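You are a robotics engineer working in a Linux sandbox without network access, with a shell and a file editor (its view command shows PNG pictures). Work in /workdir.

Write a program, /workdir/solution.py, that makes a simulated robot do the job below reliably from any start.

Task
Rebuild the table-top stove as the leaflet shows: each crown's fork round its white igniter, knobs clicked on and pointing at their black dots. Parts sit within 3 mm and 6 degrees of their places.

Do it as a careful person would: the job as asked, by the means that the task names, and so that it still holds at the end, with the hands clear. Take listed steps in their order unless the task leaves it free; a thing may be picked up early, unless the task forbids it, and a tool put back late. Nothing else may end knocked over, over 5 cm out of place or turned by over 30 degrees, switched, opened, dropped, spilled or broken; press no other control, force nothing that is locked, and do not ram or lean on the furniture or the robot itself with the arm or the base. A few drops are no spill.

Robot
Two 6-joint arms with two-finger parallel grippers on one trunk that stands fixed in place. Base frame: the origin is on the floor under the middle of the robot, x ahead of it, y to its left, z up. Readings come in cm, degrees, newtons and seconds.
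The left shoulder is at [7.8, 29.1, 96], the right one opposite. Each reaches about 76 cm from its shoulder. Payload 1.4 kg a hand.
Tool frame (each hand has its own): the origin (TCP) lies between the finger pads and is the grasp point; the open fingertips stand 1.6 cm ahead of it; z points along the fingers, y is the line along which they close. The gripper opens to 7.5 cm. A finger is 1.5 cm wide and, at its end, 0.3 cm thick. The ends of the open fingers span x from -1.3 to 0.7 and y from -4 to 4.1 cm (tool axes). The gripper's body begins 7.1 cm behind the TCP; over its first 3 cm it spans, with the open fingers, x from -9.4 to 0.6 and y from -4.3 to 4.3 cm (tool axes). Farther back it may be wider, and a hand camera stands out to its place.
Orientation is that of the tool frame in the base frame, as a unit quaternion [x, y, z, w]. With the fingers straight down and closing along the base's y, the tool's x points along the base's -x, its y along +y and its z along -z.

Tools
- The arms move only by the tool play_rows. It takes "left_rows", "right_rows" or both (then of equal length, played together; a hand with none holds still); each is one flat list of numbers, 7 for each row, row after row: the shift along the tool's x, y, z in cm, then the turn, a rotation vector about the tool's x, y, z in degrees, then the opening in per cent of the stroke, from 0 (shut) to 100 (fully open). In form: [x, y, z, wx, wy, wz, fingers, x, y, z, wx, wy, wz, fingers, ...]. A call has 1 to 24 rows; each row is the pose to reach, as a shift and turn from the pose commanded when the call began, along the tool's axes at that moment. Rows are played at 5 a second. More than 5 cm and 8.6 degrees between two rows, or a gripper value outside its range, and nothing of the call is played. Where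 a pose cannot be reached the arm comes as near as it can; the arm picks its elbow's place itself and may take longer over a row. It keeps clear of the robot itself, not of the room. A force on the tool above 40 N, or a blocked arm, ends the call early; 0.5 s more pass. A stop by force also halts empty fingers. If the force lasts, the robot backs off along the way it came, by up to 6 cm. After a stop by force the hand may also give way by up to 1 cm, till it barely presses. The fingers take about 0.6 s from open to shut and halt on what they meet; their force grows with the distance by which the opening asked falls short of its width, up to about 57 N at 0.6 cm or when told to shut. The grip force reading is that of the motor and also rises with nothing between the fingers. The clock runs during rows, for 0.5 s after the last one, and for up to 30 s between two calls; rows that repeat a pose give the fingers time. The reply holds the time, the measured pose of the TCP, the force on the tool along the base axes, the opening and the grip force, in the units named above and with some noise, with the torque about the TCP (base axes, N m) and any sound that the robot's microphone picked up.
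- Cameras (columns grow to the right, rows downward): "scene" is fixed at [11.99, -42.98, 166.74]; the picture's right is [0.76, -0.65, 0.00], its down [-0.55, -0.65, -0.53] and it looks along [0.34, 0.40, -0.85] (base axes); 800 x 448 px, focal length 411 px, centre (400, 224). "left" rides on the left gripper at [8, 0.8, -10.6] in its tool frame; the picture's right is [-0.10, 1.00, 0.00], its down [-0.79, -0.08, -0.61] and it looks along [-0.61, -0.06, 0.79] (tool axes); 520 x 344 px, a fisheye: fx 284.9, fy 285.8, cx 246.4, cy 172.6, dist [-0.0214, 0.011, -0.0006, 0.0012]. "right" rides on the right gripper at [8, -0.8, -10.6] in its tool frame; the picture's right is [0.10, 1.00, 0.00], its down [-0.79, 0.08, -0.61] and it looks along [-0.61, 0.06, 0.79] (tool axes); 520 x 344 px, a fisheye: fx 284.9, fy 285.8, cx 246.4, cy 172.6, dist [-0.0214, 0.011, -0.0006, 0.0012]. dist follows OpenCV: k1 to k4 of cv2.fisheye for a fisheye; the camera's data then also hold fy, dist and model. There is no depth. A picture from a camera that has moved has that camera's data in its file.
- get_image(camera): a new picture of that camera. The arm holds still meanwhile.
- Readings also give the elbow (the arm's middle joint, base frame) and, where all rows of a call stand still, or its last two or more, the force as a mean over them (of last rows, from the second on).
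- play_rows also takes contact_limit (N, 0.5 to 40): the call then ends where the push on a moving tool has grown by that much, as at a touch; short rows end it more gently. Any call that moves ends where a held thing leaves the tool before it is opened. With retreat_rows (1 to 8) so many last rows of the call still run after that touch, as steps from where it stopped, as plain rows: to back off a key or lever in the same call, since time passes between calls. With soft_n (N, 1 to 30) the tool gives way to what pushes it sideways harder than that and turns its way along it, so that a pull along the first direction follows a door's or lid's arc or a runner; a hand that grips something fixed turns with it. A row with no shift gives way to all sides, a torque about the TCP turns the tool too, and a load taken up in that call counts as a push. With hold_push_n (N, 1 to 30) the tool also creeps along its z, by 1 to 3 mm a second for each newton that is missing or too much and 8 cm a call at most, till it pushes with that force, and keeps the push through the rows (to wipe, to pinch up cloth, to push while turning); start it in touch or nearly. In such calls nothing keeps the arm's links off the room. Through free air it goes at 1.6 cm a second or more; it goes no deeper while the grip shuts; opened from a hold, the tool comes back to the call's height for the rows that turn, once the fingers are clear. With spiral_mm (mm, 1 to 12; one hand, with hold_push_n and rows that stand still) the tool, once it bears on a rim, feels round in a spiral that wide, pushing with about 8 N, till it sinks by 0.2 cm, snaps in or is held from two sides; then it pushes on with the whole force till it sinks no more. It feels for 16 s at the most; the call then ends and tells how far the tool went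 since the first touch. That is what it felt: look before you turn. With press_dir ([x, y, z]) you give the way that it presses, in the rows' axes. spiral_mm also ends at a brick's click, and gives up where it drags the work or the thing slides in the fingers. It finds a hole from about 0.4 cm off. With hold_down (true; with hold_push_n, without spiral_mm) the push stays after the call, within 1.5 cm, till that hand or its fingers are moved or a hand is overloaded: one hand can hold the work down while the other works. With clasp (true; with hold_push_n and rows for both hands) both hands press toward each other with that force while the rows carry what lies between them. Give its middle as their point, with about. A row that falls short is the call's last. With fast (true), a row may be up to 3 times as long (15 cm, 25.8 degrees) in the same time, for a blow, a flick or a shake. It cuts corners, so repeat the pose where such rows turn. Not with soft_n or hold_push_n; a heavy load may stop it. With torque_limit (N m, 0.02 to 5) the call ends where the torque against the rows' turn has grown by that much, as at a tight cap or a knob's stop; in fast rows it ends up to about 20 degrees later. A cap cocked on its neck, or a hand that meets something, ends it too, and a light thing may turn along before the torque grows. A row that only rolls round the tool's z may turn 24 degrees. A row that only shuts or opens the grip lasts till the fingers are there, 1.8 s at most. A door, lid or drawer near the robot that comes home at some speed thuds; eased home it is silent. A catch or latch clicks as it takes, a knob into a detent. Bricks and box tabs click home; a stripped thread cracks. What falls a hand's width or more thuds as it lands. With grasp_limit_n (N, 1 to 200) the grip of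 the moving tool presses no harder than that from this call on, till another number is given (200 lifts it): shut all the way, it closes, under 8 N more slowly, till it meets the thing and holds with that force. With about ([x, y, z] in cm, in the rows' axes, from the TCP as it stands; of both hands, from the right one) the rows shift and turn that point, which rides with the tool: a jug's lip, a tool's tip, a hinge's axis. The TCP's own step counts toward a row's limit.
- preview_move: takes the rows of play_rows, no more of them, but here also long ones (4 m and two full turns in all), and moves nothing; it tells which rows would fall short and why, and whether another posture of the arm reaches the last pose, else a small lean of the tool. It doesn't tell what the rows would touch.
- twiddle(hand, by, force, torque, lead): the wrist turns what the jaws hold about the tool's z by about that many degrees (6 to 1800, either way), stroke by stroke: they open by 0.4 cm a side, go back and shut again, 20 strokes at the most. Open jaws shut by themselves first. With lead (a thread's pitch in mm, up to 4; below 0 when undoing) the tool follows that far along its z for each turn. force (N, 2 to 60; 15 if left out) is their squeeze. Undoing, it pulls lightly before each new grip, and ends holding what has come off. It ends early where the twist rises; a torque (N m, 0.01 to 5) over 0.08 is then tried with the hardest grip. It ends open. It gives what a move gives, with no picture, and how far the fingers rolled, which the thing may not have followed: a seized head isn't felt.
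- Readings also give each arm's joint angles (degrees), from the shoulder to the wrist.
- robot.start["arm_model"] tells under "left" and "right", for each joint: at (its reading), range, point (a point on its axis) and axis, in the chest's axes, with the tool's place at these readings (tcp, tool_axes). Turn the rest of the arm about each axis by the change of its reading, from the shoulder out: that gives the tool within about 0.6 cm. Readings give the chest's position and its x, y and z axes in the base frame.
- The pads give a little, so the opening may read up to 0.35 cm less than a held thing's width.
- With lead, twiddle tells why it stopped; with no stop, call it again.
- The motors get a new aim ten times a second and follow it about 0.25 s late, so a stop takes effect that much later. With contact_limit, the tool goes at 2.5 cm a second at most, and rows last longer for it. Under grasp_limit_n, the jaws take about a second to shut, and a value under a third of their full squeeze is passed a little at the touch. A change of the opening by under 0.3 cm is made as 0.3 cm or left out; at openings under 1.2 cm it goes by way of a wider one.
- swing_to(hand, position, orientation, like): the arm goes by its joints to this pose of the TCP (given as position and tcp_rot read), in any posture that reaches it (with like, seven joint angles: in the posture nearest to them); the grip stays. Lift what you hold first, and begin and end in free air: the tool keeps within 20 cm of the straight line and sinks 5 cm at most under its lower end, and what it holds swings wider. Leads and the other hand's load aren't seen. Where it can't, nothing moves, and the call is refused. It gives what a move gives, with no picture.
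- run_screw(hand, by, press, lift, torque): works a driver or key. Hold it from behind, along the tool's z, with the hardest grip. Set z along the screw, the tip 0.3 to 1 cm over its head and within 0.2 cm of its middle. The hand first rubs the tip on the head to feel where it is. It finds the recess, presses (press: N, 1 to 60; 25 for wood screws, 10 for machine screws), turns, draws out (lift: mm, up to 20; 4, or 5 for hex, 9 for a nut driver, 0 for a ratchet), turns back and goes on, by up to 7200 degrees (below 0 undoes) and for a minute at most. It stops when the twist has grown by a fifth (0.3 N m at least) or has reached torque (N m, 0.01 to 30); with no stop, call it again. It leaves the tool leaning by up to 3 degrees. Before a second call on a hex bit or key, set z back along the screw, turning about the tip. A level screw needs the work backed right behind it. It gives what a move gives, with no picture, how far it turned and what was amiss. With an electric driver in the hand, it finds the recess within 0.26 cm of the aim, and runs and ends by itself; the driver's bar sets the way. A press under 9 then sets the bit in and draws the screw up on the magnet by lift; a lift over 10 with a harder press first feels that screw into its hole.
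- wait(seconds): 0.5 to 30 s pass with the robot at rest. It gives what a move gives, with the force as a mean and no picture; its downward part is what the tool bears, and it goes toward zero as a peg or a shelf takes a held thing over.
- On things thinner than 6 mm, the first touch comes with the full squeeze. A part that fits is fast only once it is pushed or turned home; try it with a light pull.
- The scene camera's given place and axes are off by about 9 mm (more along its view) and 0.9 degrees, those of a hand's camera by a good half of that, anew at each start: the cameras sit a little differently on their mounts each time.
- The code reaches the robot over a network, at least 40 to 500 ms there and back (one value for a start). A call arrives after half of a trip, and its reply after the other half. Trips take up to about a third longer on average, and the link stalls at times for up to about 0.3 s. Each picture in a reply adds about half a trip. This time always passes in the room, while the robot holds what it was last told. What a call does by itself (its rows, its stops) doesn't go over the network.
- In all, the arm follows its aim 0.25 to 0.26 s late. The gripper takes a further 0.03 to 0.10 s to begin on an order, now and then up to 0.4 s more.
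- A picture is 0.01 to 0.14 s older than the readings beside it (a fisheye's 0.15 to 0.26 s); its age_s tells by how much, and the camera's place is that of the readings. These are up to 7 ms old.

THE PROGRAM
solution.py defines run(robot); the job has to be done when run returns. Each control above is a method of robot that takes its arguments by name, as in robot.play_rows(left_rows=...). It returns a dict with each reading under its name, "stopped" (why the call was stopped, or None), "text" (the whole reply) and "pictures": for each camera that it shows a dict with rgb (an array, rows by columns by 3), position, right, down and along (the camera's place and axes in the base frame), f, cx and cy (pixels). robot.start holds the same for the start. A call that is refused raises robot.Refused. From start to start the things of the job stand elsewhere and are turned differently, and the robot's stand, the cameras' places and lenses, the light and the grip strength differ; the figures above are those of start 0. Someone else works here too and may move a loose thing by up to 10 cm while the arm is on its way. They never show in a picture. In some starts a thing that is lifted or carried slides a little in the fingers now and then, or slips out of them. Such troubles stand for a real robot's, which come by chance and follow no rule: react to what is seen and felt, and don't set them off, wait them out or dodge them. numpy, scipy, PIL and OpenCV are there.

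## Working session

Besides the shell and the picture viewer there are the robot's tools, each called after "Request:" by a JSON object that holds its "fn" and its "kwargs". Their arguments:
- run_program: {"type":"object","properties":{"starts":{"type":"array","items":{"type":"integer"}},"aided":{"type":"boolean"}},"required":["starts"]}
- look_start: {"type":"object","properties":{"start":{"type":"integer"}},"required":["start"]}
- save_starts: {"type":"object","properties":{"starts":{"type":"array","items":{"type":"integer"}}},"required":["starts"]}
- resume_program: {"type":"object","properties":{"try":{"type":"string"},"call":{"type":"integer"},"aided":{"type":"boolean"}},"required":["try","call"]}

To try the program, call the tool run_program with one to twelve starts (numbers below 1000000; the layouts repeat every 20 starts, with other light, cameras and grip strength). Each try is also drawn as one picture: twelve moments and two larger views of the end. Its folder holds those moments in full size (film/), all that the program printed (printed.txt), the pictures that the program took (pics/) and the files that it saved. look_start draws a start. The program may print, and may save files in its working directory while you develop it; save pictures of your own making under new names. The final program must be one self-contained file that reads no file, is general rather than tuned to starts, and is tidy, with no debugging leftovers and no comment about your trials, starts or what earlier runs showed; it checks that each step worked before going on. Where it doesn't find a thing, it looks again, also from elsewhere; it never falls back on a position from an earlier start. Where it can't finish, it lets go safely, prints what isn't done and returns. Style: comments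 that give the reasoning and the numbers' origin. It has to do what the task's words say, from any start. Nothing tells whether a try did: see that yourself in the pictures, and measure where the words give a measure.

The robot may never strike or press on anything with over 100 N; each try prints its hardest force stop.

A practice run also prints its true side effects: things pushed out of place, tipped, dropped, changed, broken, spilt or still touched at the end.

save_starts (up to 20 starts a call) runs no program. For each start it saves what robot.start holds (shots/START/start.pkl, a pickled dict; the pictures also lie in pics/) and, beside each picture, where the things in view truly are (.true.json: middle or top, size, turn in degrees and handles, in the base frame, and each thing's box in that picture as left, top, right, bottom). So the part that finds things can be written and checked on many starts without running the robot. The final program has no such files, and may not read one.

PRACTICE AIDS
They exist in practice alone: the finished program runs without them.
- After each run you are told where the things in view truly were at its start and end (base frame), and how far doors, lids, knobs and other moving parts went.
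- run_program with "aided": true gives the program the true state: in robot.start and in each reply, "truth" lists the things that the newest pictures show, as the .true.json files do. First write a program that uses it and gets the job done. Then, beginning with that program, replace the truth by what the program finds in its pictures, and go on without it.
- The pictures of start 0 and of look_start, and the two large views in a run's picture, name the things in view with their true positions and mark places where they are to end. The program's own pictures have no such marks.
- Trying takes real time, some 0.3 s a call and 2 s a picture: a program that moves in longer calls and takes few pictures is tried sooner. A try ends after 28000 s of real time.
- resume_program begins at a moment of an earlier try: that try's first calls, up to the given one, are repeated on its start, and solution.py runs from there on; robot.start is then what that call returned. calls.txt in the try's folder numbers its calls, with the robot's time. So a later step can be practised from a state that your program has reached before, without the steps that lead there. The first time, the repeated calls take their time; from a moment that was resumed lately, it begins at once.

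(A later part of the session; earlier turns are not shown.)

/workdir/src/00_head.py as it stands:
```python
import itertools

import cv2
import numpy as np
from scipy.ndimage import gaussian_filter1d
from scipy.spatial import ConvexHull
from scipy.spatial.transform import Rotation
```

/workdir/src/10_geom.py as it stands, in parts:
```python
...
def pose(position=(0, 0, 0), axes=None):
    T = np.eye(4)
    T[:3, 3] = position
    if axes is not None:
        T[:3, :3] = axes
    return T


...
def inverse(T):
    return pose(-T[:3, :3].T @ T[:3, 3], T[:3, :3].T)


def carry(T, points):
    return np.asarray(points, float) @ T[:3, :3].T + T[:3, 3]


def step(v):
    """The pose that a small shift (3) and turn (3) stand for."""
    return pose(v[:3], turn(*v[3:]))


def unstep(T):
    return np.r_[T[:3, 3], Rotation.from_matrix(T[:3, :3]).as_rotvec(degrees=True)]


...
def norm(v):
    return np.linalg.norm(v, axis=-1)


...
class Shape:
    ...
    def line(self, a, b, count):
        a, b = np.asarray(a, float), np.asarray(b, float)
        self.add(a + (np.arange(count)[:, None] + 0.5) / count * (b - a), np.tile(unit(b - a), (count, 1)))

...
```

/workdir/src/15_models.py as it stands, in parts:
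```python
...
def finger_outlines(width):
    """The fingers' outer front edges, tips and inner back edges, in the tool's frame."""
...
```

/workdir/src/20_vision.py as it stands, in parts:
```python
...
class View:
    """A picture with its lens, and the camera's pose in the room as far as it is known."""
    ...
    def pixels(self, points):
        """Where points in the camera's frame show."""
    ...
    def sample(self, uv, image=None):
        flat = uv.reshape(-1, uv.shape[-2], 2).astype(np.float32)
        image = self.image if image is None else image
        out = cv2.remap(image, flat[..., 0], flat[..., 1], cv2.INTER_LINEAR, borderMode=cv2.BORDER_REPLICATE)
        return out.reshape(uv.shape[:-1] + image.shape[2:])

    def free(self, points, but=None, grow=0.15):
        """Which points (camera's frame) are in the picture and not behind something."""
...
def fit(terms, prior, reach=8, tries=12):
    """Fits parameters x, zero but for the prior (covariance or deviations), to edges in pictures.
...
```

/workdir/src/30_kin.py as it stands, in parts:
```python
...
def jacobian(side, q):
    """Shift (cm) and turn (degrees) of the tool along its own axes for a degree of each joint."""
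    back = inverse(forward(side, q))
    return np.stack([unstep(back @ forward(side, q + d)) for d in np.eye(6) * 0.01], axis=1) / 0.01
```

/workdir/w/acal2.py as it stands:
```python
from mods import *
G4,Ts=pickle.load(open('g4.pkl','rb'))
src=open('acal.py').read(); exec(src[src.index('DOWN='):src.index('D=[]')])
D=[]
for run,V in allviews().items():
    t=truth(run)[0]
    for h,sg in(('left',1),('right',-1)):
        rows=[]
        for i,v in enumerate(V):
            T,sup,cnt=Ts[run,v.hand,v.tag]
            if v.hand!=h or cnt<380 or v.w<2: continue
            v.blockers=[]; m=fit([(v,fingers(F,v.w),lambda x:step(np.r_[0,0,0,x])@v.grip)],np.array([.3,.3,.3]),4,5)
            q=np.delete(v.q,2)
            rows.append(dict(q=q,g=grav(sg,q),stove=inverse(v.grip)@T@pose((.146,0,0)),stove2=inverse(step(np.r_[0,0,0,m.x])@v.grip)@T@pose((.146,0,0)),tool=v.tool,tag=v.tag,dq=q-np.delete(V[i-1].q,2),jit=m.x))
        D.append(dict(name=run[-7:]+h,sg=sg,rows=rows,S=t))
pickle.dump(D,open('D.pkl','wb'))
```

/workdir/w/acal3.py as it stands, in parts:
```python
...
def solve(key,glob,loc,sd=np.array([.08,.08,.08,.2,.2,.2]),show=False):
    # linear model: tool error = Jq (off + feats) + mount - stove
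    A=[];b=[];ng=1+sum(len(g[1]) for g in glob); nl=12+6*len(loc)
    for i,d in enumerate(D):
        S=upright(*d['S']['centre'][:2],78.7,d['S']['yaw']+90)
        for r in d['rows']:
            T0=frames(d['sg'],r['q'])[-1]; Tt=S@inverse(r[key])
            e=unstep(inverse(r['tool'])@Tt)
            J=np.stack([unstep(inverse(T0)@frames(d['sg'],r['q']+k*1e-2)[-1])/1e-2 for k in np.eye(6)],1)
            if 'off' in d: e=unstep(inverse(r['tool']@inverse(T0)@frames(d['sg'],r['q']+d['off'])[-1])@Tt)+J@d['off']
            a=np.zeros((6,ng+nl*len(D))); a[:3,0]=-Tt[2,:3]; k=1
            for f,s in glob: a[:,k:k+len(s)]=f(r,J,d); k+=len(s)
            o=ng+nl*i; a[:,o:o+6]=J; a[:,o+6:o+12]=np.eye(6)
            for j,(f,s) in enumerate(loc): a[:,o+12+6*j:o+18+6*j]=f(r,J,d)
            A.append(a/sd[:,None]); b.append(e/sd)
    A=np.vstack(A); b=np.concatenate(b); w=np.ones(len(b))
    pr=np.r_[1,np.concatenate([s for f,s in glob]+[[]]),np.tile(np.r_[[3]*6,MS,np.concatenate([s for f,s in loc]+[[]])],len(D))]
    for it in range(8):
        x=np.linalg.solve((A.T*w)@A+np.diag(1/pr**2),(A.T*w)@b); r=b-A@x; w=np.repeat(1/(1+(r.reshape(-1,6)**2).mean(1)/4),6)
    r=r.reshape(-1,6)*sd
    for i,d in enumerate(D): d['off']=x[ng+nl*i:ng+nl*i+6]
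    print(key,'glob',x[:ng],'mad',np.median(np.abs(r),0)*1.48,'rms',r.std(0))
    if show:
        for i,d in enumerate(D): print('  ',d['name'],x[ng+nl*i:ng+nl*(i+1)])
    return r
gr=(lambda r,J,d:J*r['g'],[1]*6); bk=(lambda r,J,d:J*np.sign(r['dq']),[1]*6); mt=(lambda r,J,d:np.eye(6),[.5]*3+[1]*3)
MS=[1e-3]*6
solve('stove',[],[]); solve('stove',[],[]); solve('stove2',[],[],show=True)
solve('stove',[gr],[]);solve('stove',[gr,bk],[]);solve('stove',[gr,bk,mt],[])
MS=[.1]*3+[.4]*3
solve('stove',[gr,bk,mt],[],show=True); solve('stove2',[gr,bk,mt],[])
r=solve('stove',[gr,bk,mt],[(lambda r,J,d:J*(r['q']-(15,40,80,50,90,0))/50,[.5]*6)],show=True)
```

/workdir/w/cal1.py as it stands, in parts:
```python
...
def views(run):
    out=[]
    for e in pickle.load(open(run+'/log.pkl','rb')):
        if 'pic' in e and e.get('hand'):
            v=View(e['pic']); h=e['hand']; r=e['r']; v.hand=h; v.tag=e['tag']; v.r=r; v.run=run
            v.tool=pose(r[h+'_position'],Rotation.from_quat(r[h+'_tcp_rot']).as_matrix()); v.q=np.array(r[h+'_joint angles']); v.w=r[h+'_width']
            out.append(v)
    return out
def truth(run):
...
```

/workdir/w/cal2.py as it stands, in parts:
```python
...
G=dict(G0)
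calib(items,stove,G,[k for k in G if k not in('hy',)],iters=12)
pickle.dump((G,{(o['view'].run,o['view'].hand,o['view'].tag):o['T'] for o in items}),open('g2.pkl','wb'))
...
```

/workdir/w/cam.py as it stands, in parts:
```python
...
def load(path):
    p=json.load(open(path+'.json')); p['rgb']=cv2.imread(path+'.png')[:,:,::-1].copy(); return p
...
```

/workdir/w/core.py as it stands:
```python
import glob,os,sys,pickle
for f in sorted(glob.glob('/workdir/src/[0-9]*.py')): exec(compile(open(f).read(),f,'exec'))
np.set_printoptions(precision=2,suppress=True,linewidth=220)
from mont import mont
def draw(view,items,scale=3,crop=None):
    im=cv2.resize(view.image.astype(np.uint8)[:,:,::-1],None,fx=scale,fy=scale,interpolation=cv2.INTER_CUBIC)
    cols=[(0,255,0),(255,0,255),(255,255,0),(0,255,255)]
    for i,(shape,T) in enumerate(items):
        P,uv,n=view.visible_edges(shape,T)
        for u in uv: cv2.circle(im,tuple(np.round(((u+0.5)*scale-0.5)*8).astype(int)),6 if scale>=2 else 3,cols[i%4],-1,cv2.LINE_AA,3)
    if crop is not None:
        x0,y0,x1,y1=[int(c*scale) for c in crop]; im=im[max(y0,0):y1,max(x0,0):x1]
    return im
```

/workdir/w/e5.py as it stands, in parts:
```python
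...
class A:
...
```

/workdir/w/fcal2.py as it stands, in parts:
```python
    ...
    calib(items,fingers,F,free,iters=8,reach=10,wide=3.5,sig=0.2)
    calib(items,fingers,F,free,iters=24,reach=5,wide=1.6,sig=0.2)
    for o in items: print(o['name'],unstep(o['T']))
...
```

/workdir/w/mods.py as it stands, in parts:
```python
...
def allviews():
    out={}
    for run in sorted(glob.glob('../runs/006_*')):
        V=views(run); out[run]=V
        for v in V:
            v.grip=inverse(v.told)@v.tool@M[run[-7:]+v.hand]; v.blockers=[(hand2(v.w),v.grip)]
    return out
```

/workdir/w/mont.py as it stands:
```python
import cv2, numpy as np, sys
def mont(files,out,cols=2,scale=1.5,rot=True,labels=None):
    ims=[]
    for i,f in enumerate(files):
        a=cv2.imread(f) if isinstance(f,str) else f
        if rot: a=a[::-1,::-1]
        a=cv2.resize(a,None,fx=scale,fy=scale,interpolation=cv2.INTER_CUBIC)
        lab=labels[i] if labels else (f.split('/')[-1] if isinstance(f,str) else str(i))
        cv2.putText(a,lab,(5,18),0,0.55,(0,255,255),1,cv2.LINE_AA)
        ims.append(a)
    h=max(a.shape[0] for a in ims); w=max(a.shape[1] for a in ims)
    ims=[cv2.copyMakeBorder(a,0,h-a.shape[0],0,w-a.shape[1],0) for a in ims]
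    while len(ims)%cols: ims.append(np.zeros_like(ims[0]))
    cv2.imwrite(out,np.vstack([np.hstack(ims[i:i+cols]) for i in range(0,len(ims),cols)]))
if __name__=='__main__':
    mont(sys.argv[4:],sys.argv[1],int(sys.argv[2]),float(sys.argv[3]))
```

```bash
cd /workdir/w && cat > t3.py <<'E'
from core import *
L=pickle.load(open('../runs/007_start0/log.pkl','rb'))
M=None
for e in L:
    if 'pic' in e:
        v=View(e['pic']); A=inverse(v.told)@e['T']; S=finger_outlines(7.5)
        if M is None: m=fit([(v,S,lambda x:A@step(x))],np.array([.5]*3+[.5]*3),20,60); M=step(m.x); print(m.x,m.support)
        m=fit([(v,S,lambda x:step(np.r_[0,0,0,x])@A@M)],np.array([.5]*3),6); print(e['tag'],e['r']['time'],m.x*5,m.support,e['pic']['age_s'])
for k in('step0','step1','step2'):
    E=[e for e in L if e['tag'].startswith(k)]; P=np.array([e['T'][:3,3]-(62,14,86) for e in E]); print(k,[e['tag'].split()[1] for e in E]); print(P.T)
for e in L:
    if e['tag'] in('creep','plain','above') or e['tag'][:4]=='dith': print(e['tag'],e['T'][:3,3]-(62,14,86),e['aim']-e['q'])
for e in L:
    if e['tag'][:5] in('touch','press'):
        r=e['r']; T=e['T']; print(e['tag'],carry(T,(.65,0,1.6)),r['left_mean force'] if 'left_mean force' in r else '',e['aim']-e['q'],jacobian(1,e['q']).T@np.r_[T[:3,:3].T@r['left_ft_force']*1.8/np.pi,T[:3,:3].T@r['left_ft_torque']])
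E
python3 t3.py
```

```text
[ 0.29  0.14 -0.3   0.07 -0.31 -0.05] [0.88]
jit0 7.0 [-0.01  0.   -0.  ] [0.88] 0.231
jit1 7.0 [-0.14 -0.28 -0.02] [0.89] 0.207
jit2 8.3 [-1.29  0.23  0.6 ] [0.88] 0.231
jit3 12.0 [-1.28 -0.02  0.65] [0.87] 0.216
jit4 19.2 [-5.29 -3.46  4.  ] [0.63] 0.217
step0 ['0.1', '0.2', '0.3', '0.5', '0.8', '0.7', '0.6', '0.5', '0.3', '0', '-0.4', '-0.2', '0']
[[ 0.12  0.12  0.34  0.5   0.78  0.77  0.77  0.59  0.32 -0.08 -0.42 -0.33  0.03]
 [ 0.2   0.19  0.12  0.24  0.06  0.01  0.01  0.03  0.07  0.12  0.16  0.13  0.02]
 [ 0.14  0.17  0.3   0.24  0.17  0.2   0.18 -0.09 -0.39 -0.46 -0.41 -0.23  0.25]]
step1 ['0.1', '0.2', '0.3', '0.5', '0.8', '0.7', '0.6', '0.5', '0.3', '0', '-0.4', '-0.2', '0']
[[ 0.08  0.08  0.06 -0.04 -0.03 -0.09 -0.1  -0.1  -0.07  0.   -0.06 -0.03  0.  ]
 [ 0.14  0.15  0.32  0.42  0.8   0.7   0.61  0.61  0.48  0.15 -0.38 -0.32 -0.17]
 [ 0.21  0.21  0.15 -0.09 -0.19 -0.33 -0.3  -0.29 -0.21  0.08  0.23  0.26  0.23]]
step2 ['0.1', '0.2', '0.3', '0.5', '0.8', '0.7', '0.6', '0.5', '0.3', '0', '-0.4', '-0.2', '0']
[[-0.14 -0.15 -0.02 -0.01  0.03  0.03  0.03  0.03  0.06  0.12 -0.09 -0.07 -0.05]
 [-0.08 -0.1  -0.1  -0.05 -0.03 -0.03 -0.02 -0.02 -0.02 -0.11 -0.15 -0.05  0.02]
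 [-0.05 -0.01  0.31  0.43  0.64  0.64  0.63  0.62  0.62  0.47 -0.15 -0.11 -0.02]]
creep [-0.05 -0.01 -0.03] [ 0.01  0.22 -0.52  0.4   0.07 -0.15]
plain [-0.21  0.01  0.03] [-0.02  0.42 -0.61  0.01  0.05 -0.15]
plain [-0.21 -0.14  0.11] [-0.18  0.44 -0.52 -0.   -0.03 -0.25]
plain [-0.02  0.   -0.51] [ 0.03 -0.56 -0.    0.21  0.17  0.15]
plain [-0.01 -0.16  0.12] [-0.17  0.17 -0.13  0.17 -0.13 -0.35]
plain [-0.06 -0.16  0.23] [-0.19  0.45 -0.43  0.28 -0.13 -0.25]
plain [-0.01 -0.12  0.11] [-0.14  0.2  -0.21  0.22 -0.14 -0.25]
dither0.6 [-0.06 -0.02  0.09] [-0.04  0.09  0.08 -0.28 -0.04 -0.05]
dither0.6 [-0.06  0.1  -0.31] [ 0.16 -0.3  -0.01 -0.08  0.26 -0.05]
dither0.6 [0.02 0.01 0.11] [ 0.05 -0.1   0.48 -0.49  0.16  0.15]
dither0.6 [-0.04  0.04  0.12] [ 0.02  0.17 -0.03 -0.18 -0.03  0.05]
dither0.6 [0.04 0.03 0.  ] [ 0.03 -0.09  0.18 -0.09 -0.03  0.05]
dither1.2 [-0.06  0.13 -0.16] [ 0.1  -0.16  0.06 -0.23 -0.03 -0.05]
dither1.2 [0.04 0.18 0.03] [ 0.14  0.06 -0.05  0.   -0.14  0.05]
dither1.2 [-0.04 -0.11  0.05] [-0.14  0.03  0.07 -0.11 -0.04  0.15]
dither1.2 [ 0.02 -0.1   0.24] [-0.06  0.06  0.41 -0.39  0.06 -0.15]
dither1.2 [ 0.11 -0.01  0.15] [-0.05 -0.13  0.55 -0.31 -0.24 -0.05]
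above [-0.14  0.1  -0.01] [ 0.11  0.28 -0.45 -0.01  0.27  0.35]
above [ 0.06 -0.11  0.58] [-0.07  0.48  0.26 -0.3   0.07  0.05]
above [ 0.05 -0.04  0.36] [-0.01  0.29  0.18 -0.19  0.05  0.05]
above [-0.1  -0.03  0.13] [-0.09  0.29 -0.23 -0.09 -0.13 -0.05]
touch [57.74  9.17 78.99]  [ 0.12  0.97  0.52 -0.66  0.19  0.2 ] [ 0.02 -1.91 -1.08 -0.22  0.02 -0.02]
press(0, 0, -4) [57.67  9.2  78.87] [0.01, 0.47, 7.62] [ 0.06  2.48  1.25  1.4  -0.02  0.09] [ 0.07 -4.08 -2.29 -0.47 -0.02  0.06]
press(0, 0, -8) [57.64  9.24 78.76] [-1.04, 0.46, 11.42] [ 0.07  3.82  2.35  3.12 -0.18  0.1 ] [-0.2  -5.49 -3.23 -0.78  0.07 -0.02]
press(0, 0, -14) [57.52  9.38 78.58] [-0.47, -0.26, 16.44] [ 0.16  6.05  3.51  5.93 -0.24  0.11] [-0.37 -8.99 -5.31 -1.31  0.11 -0.02]
press(0, 0, -20) [57.24  9.29 78.29] [-1.21, 0.42, 20.66] [ 0.03  8.31  4.35  8.86 -0.24  0.12] [ -0.49 -11.04  -6.53  -1.62   0.21  -0.06]
press(3, 0, -20) [57.57  9.5  78.45] [-4.68, 0.94, 21.63] [-0.21  7.81  4.26  4.85  0.57 -0.15] [  0.05 -11.02  -5.67  -0.81   0.02   0.  ]
press(-3, 0, -20) [56.99  9.2  78.12] [1.68, 0.63, 20.85] [ 0.33  8.51  4.94 12.15 -1.18  0.47] [ -0.28 -11.11  -6.93  -1.98   0.13  -0.05]
press(0, 3, -20) [57.26  9.75 78.18] [-2.07, -1.51, 21.53] [-0.85  8.13  4.99  9.21  2.03 -0.52] [  1.42 -11.19  -6.25  -1.28  -0.44   0.1 ]
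press(0, -3, -20) [57.21  9.04 78.34] [-1.49, 3.06, 22.02] [ 0.97  8.11  4.12  6.94 -2.9   0.86] [ -1.28 -11.    -5.93  -1.04   0.44  -0.15]
press(0, 0, -20) [57.14  9.42 78.16] [-0.9, 0.57, 21.84] [ 0.01  8.15  4.44  8.37 -0.35  0.1 ] [  0.17 -11.8   -6.9   -1.63  -0.02   0.02]
press(0, 0, -28) [56.84  9.41 77.44] [-1.56, 0.84, 27.83] [-0.07 10.31  6.42 11.45 -0.51  0.13] [ -0.12 -13.91  -7.54  -1.4    0.09   0.01]
press(0, 0, -10) [57.62  9.31 78.7 ] [-0.67, 0.33, 13.6] [ 0.1   4.61  2.42  3.83 -0.31  0.11] [ 0.23 -6.43 -3.5  -0.68 -0.02  0.03]
press(0, 0, 0) [57.93  9.15 78.98] [-1.12, 0.67, 1.54] [ 0.03  0.7   0.92 -0.57 -0.31  0.  ] [ 0.53 -1.1  -0.48 -0.   -0.14  0.04]
```

```bash
cd /workdir/w && cat > t3.py <<'E'
from core import *
L=pickle.load(open('../runs/007_start0/log.pkl','rb'))
M=None
for e in L:
    if 'pic' in e:
        v=View(e['pic']); A1=inverse(v.told)@e['T']; S=finger_outlines(7.5)
        if M is None: A=A1; m=fit([(v,S,lambda x:A@step(x))],np.array([.5]*3+[.5]*3),20,60); M=step(m.x)
        m=fit([(v,S,lambda x:step(np.r_[0,0,0,x])@A@M)],np.array([.5]*3),6); print(e['tag'],m.x*5,m.support,'told mount',unstep(inverse(A1)))
for st in(0,1,2):
  s=pickle.load(open(f'../shots/{st}/start.pkl','rb'))
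  for h in('left','right'):
    v=View(s['pictures'][h]); print(h,unstep(inverse(pose(s[h+'_position'],Rotation.from_quat(s[h+'_tcp_rot']).as_matrix()))@v.told))
for h in('left','right'):
  X=np.array([unstep(inverse(pose(e['r'][h+'_position'],Rotation.from_quat(e['r'][h+'_tcp_rot']).as_matrix()))@View(e['pic']).told) for r in glob.glob('../runs/006*') for e in pickle.load(open(r+'/log.pkl','rb')) if 'pic' in e and e.get('hand')==h])
  print(h,np.median(X,0),X.std(0))
E
python3 t3.py
```

```text
jit0 [-0.01  0.   -0.  ] [0.88] told mount [  8.04   0.94 -10.5  -28.32 -31.47  91.66]
jit1 [-0.03  0.02  0.03] [0.89] told mount [  8.03   0.93 -10.5  -28.28 -31.48  91.64]
jit2 [-0.01  0.04  0.07] [0.89] told mount [  7.98   0.94 -10.54 -28.32 -31.37  91.78]
jit3 [-0.01  0.    0.06] [0.88] told mount [  7.99   0.93 -10.54 -28.33 -31.37  91.79]
jit4 [0.14 0.12 0.54] [0.82] told mount [  7.86   0.68 -10.51 -28.53 -31.34  91.9 ]
left [  7.8    0.84 -10.49 -28.45 -31.31  91.87]
right [  7.85  -0.82 -10.73 -30.53 -27.75  81.15]
left [  7.97   0.93 -10.53 -28.43 -31.28  91.91]
right [  7.88  -0.71 -10.74 -30.62 -27.66  81.11]
left [  8.     0.71 -10.55 -28.49 -31.45  91.72]
right [  8.05  -0.86 -10.76 -30.64 -27.8   81.12]
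left [  8.     0.79 -10.56 -28.49 -31.37  91.78] [0.06 0.09 0.03 0.09 0.08 0.06]
right [  7.91  -0.77 -10.73 -30.59 -27.74  81.1 ] [0.08 0.06 0.04 0.09 0.08 0.05]
```

```bash
cd /workdir/w && mkdir -p old && cp old_10_geom.py old/10_geom.py && cp old_20_vision.py old/20_vision.py && cp ../src/00_head.py old/ && sed "s#/workdir/src/#/workdir/w/old/#; s/P,uv,n=view/P,uv,n,l=view/" core.py > oldcore.py && sed -i 's/^from core import/from oldcore import/' cal1.py gcal.py acal3.py && python3 - <<'E'
s=open('cal1.py').read()
s=s.replace("            out.append(v)\n","            v.A0=inverse(step(np.array({'left':[8,.79,-10.56,-28.49,-31.37,91.78],'right':[7.91,-.77,-10.73,-30.59,-27.74,81.1]}[h]))); out.append(v)\n")
open('cal1.py','w').write(s)
s=open('fcal2.py').read().replace("inverse(v.told)@v.tool","v.A0").replace("iters=24","iters=12"); open('fcal2.py','w').write(s)
s=open('mods.py').read().replace("inverse(v.told)@v.tool","v.A0"); open('mods.py','w').write(s)
s=open('acal2.py').read().replace("cnt<380 or v.w<2","cnt<380"); open('acal2.py','w').write(s)
s=open('acal3.py').read(); s=s[:s.index('MS=[1e-3]')]+'''MS=[1e-3]*6
bs=(lambda r,J,d:np.c_[np.r_[r['tool'][:3,:3].T,np.zeros((3,3))],np.zeros((6,3))],[.5]*6)
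solve('stove',[],[]); solve('stove',[],[]); solve('stove',[],[bs]); solve('stove',[gr],[bs]); solve('stove',[gr,bk],[bs]); solve('stove',[gr,bk,mt],[bs],show=True)
MS=[.1]*3+[.4]*3
solve('stove',[gr,bk,mt],[bs])
'''; open('acal3.py','w').write(s)
E
python3 fcal2.py | tail -14 | cut -c1-700; python3 acal2.py && python3 acal3.py
```

```text
11 oy0=0.211 ox1=0.486 oy1=0.541 ox2=0.459 oy2=0.744 ox3=0.493 oy3=1.440 ox4=0.420 oy4=2.280 ox5=0.755 oy5=2.336 ix0=-0.759 iy0=-0.005 ix1=-1.785 iy1=-0.002 ix2=-3.022 iy2=0.087 ix3=-4.311 iy3=0.177
i0-1: sup 0.92 b -0.02 sd 0.16 rms 0.29 | i01: sup 0.87 b -0.03 sd 0.15 rms 0.31 | i1-1: sup 0.93 b -0.03 sd 0.14 rms 0.24 | i11: sup 0.91 b -0.04 sd 0.16 rms 0.28 | i2-1: sup 0.91 b -0.05 sd 0.18 rms 0.31 | i21: sup 0.89 b -0.06 sd 0.19 rms 0.32 | o0-1: sup 0.94 b 0.06 sd 0.22 rms 0.28 | o01: sup 0.95 b 0.04 sd 0.17 rms 0.24 | o1-1: sup 0.94 b -0.00 sd 0.16 rms 0.24 | o11: sup 0.95 b 0.08 sd 0.16 rms 0.22 | o2-1: sup 0.93 b 0.07 sd 0.17 rms 0.27 | o21: sup 0.93 b -0.01 sd 0.17 rms 0.27 | o3-1: sup 0.91 b 0.05 sd 0.24 rms 0.33 | o31: sup 0.88 b -0.02 sd 0.25 rms 0.35 | o4-1: sup 0.71 b -0.05 sd 0.30 rms 0.63 | o41: sup 0.74 b 0.04 sd 0.24 rms 0.59 | t-1: sup 0.93 b -0.05 sd 0.41 rms 0.43 | t
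_start1left [ 0.13 -0.18  0.71 -0.1  -0.37  0.19]
_start1right [0.53 0.19 0.08 0.25 0.24 0.13]
start13left [ 0.6  -0.2  -0.44  0.3   0.51 -0.47]
start13right [ 0.57 -0.36 -0.3   0.08  0.41 -0.21]
_start2left [-0.61 -0.06  0.34  0.22 -0.41  0.01]
_start2right [ 0.2  -0.4  -0.33  0.46 -0.22  0.58]
_start4left [-0.73 -0.19  0.39 -0.34 -0.07 -0.13]
_start4right [-0.41  0.36  0.53  0.32  0.65  0.06]
_start7left [ 0.01  0.16 -0.57 -0.05 -0.18 -0.06]
_start7right [-0.05  0.39 -1.52  0.   -0.33 -0.24]
_start9left [ 0.02 -0.08 -0.94  0.    0.05 -0.1 ]
_start9right [ 0.04  0.12 -0.62  0.49 -0.28 -0.14]
stove glob [-0.21] mad [0.15 0.16 0.09 0.28 0.26 0.16] rms [0.18 0.2  0.19 0.27 0.25 0.16]
stove glob [-0.21] mad [0.14 0.16 0.09 0.29 0.26 0.16] rms [0.18 0.2  0.19 0.27 0.25 0.16]
stove glob [-0.3] mad [0.12 0.17 0.08 0.26 0.24 0.16] rms [0.13 0.14 0.13 0.25 0.24 0.15]
stove glob [-0.02  0.    0.1  -0.14  0.84 -0.62 -0.05] mad [0.1  0.14 0.05 0.23 0.32 0.13] rms [0.11 0.12 0.1  0.25 0.3  0.14]
stove glob [-0.06  0.    0.1  -0.14  0.84  0.56 -0.04 -0.08 -0.03 -0.01  0.01  0.02 -0.02] mad [0.1  0.11 0.05 0.21 0.29 0.12] rms [0.11 0.11 0.1  0.24 0.29 0.13]
stove glob [ 0.25  0.    0.06 -0.1   0.4  -0.23 -0.04 -0.12 -0.01 -0.01  0.03 -0.01 -0.04  0.15 -0.03 -0.48  0.06 -0.23 -0.63] mad [0.06 0.06 0.05 0.18 0.19 0.14] rms [0.09 0.09 0.09 0.23 0.24 0.14]
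   _start1left [ 0.96 -0.63  0.3  -2.    2.36  1.99 -0.   -0.    0.   -0.    0.    0.   -0.8   0.1   0.06  0.    0.    0.  ]
   _start1right [ 0.33 -0.92  1.21  0.71  1.37  1.11 -0.    0.    0.    0.   -0.   -0.    0.62  0.17  0.    0.    0.    0.  ]
   start13left [ 0.1  -0.42  0.33 -1.03  0.29  0.61 -0.   -0.    0.   -0.    0.    0.   -0.38  0.22  0.1   0.    0.    0.  ]
   start13right [-0.62 -0.08 -0.49  0.42 -0.71  0.48 -0.    0.    0.    0.   -0.   -0.   -0.39  0.2  -0.09  0.    0.    0.  ]
   _start2left [-0.27 -0.27  0.1   0.5  -1.47 -1.51  0.   -0.   -0.   -0.    0.    0.    0.18  0.3   0.09  0.    0.    0.  ]
   _start2right [ 0.28 -0.65  0.54  0.65  1.98  3.49 -0.    0.    0.    0.    0.   -0.    0.14  0.32 -0.06  0.    0.    0.  ]
   _start4left [-0.12 -0.45  0.57 -1.3   0.69 -0.39 -0.   -0.    0.   -0.    0.    0.   -0.57 -0.21  0.26  0.    0.    0.  ]
   _start4right [ 0.27 -0.33  0.41 -1.33  0.16 -4.45  0.    0.   -0.    0.   -0.   -0.   -0.31  0.14  0.18  0.    0.    0.  ]
   _start7left [ 0.56 -0.36  0.2   2.15  0.85  1.92 -0.   -0.    0.   -0.    0.   -0.    1.02  0.43 -0.07  0.    0.    0.  ]
   _start7right [-1.07 -0.61  0.85  1.39 -1.52 -0.29  0.    0.   -0.    0.    0.   -0.    0.56  0.44  0.05  0.    0.    0.  ]
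   _start9left [ 0.8  -0.83  0.55 -2.24  3.3   2.79  0.   -0.   -0.   -0.   -0.    0.   -0.84 -0.15  0.03  0.    0.    0.  ]
   _start9right [-0.44 -0.68  0.09 -0.47 -0.56 -0.65 -0.    0.    0.    0.    0.   -0.   -0.55  0.27 -0.21  0.    0.    0.  ]
stove glob [ 0.1   0.    0.06 -0.09  0.42 -0.18 -0.04 -0.12 -0.01 -0.01  0.02 -0.   -0.04  0.19 -0.03 -0.38  0.07 -0.23 -0.63] mad [0.06 0.06 0.05 0.17 0.21 0.13] rms [0.08 0.09 0.08 0.22 0.24 0.13]
```

```bash
cd /workdir/w && python3 - <<'E'
s=open('acal3.py').read(); s=s[:s.index('MS=[1e-3]')].replace("[3]*6,MS","JS,MS")+'''
bs=(lambda r,J,d:np.c_[np.r_[r['tool'][:3,:3].T,np.zeros((3,3))],np.zeros((6,3))],[.5]*6)
ga=(lambda r,J,d:J*r['g'],[.1,.1,.1,.7,.7,.1])
for JS,MS,loc in(([3]*6,[1e-3]*6,[bs]),([.01]*6,[1]*3+[3]*3,[]),([.01]*6,[1]*3+[3]*3,[bs]),([3]*6,[1]*3+[3]*3,[]),([3]*6,[1]*3+[3]*3,[bs]),([3]*6,[1]*3+[3]*3,[bs,ga])):
    print(JS[0],MS[0],len(loc)); solve('stove',[gr,bk],loc,show=MS[0]==1 and JS[0]==3 and len(loc)==1)
'''
open('acal4.py','w').write(s)
E
python3 acal4.py | cut -c1-200
```

```text
3 0.001 1
stove glob [-0.06  0.    0.1  -0.15  0.85  0.56 -0.04 -0.08 -0.03 -0.01  0.01  0.02 -0.02] mad [0.1  0.1  0.05 0.21 0.29 0.12] rms [0.11 0.11 0.1  0.24 0.29 0.13]
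0.01 1 0
stove glob [-0.02  0.    0.02 -0.03  0.28  0.63 -0.03 -0.1  -0.02 -0.02  0.01 -0.   -0.02] mad [0.11 0.14 0.1  0.39 0.37 0.18] rms [0.14 0.18 0.13 0.5  0.54 0.24]
0.01 1 1
stove glob [-0.26  0.    0.04 -0.09  0.3   0.68 -0.03 -0.11 -0.02 -0.02  0.   -0.01 -0.02] mad [0.09 0.16 0.06 0.38 0.36 0.18] rms [0.1  0.19 0.1  0.5  0.52 0.24]
3 1 0
stove glob [ 0.11  0.    0.07 -0.09  0.37 -0.06 -0.03 -0.1  -0.02 -0.01  0.01  0.01 -0.03] mad [0.08 0.13 0.07 0.2  0.22 0.12] rms [0.11 0.15 0.09 0.23 0.24 0.13]
3 1 1
stove glob [ 0.04  0.    0.06 -0.09  0.44 -0.12 -0.04 -0.12 -0.01 -0.01  0.02 -0.   -0.04] mad [0.06 0.07 0.05 0.18 0.22 0.13] rms [0.08 0.09 0.08 0.22 0.24 0.13]
   _start1left [ 0.97 -0.67  0.34 -2.2   2.11  1.35  0.14 -0.1  -0.4  -0.2  -0.11 -1.28 -0.82  0.18 -0.08  0.    0.    0.  ]
   _start1right [ 0.29 -0.79  1.15  0.77  1.07  0.27  0.17  0.12 -0.28  0.34 -0.53  0.19  0.64  0.03  0.1   0.    0.    0.  ]
   start13left [ 0.12 -0.4   0.36 -1.2   0.01  0.65  0.19 -0.08 -0.27 -0.24 -0.25 -0.6  -0.4   0.37  0.16  0.    0.    0.  ]
   start13right [-0.63 -0.   -0.58  0.49 -0.81 -0.07  0.12  0.03 -0.36  0.17 -0.41 -0.09 -0.4   0.15 -0.14  0.    0.    0.  ]
   _start2left [-0.27 -0.35  0.25  0.17 -1.76 -0.45  0.27  0.01 -0.38 -0.29 -0.09  0.44  0.27  0.41  0.04  0.    0.    0.  ]
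   _start2right [ 0.27 -0.64  0.57  0.49  1.68  1.49  0.15  0.18 -0.35  0.36 -0.24  1.37  0.15  0.18 -0.1   0.    0.    0.  ]
   _start4left [-0.14 -0.49  0.61 -1.46  0.5   0.12  0.18 -0.06 -0.37 -0.14 -0.19 -0.08 -0.55 -0.11  0.19  0.    0.    0.  ]
   _start4right [ 0.25 -0.26  0.42 -1.31 -0.16 -2.59  0.25 -0.13 -0.33  0.42 -0.46 -2.5  -0.19  0.04  0.25  0.    0.    0.  ]
   _start7left [ 0.57 -0.36  0.29  1.83  0.56  1.3   0.21 -0.08 -0.33 -0.27 -0.1  -1.24  1.    0.56 -0.07  0.    0.    0.  ]
   _start7right [-1.05 -0.59  1.    1.   -1.92 -0.43  0.29  0.05 -0.26  0.52 -0.14 -0.46  0.6   0.25  0.21  0.    0.    0.  ]
   _start9left [ 0.81 -0.82  0.52 -2.35  2.95  1.78  0.24 -0.17 -0.48 -0.29 -0.23 -1.67 -0.7  -0.08 -0.12  0.    0.    0.  ]
   _start9right [-0.45 -0.69  0.26 -0.9  -0.92 -0.65  0.23  0.03 -0.27  0.49 -0.09 -0.66 -0.59  0.11 -0.11  0.    0.    0.  ]
3 1 2
stove glob [ 0.04  0.    0.05 -0.1   0.44 -0.13 -0.04 -0.12 -0.01 -0.02  0.02 -0.   -0.04] mad [0.06 0.07 0.05 0.19 0.21 0.13] rms [0.08 0.09 0.08 0.22 0.23 0.13]
```

```bash
cd /workdir/w && cat > t4.py <<'E'
from mods import *
G4,Ts=pickle.load(open('g4.pkl','rb')); ims=[]
gx,gy=np.meshgrid(np.arange(45,-40,-0.25),np.arange(75,-75,-0.25),indexing='ij')
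for run,V in allviews().items():
    acc=np.zeros(gx.shape+(3,)); best=np.full(gx.shape,1e9)
    for v in V:
        if v.tag not in('high','high2','v15','v14','v13'): continue
        X=carry(Ts[run,v.hand,v.tag][0],np.stack([gx+.146,gy,0*gx-4.75],-1)); ok=cv2.resize(v.free(X[::4,::4].reshape(-1,3)).reshape(X[::4,::4].shape[:2]).astype(np.uint8),gx.shape[::-1],interpolation=0)>0
        d=np.where(ok,norm(X),1e9); k=d<best; acc[k]=v.sample(v.pixels(X))[k]; best[k]=d[k]
    im=acc[:,:,::-1].astype(np.uint8).copy()
    for x in range(-40,45,10): cv2.line(im,(0,int((45-x)*4)),(12,int((45-x)*4)),(0,255,0)); cv2.putText(im,str(x),(14,int((45-x)*4)+4),0,.35,(0,255,0))
    for y in range(-70,75,10): cv2.putText(im,str(y),(int((75-y)*4)-8,335),0,.35,(0,255,0))
    ims.append(im)
mont(ims,'a.png',3,1,rot=False)
E
python3 t4.py; grep -h -o '"name": "leaflet"[^}]*' ../shots/*/pics/*.true.json ../start0/pics/*.json | head -3; python3 - <<'E'
import json,glob
for s in range(20):
    for f in glob.glob(f'/workdir/shots/{s}/pics/*.true.json'):
        T=json.load(open(f))['things']; l=[t for t in T if 'leaf' in t['name']]; st=[t for t in T if 'stove'==t['name'][-5:]]
        if l and st: print(s,[round(a-b,1) for a,b in zip(l[0]['centre'],st[0]['centre'])],l[0]['size'],l[0]['yaw']-st[0]['yaw'],end='; '); break
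E
```

```text
(no output)
```

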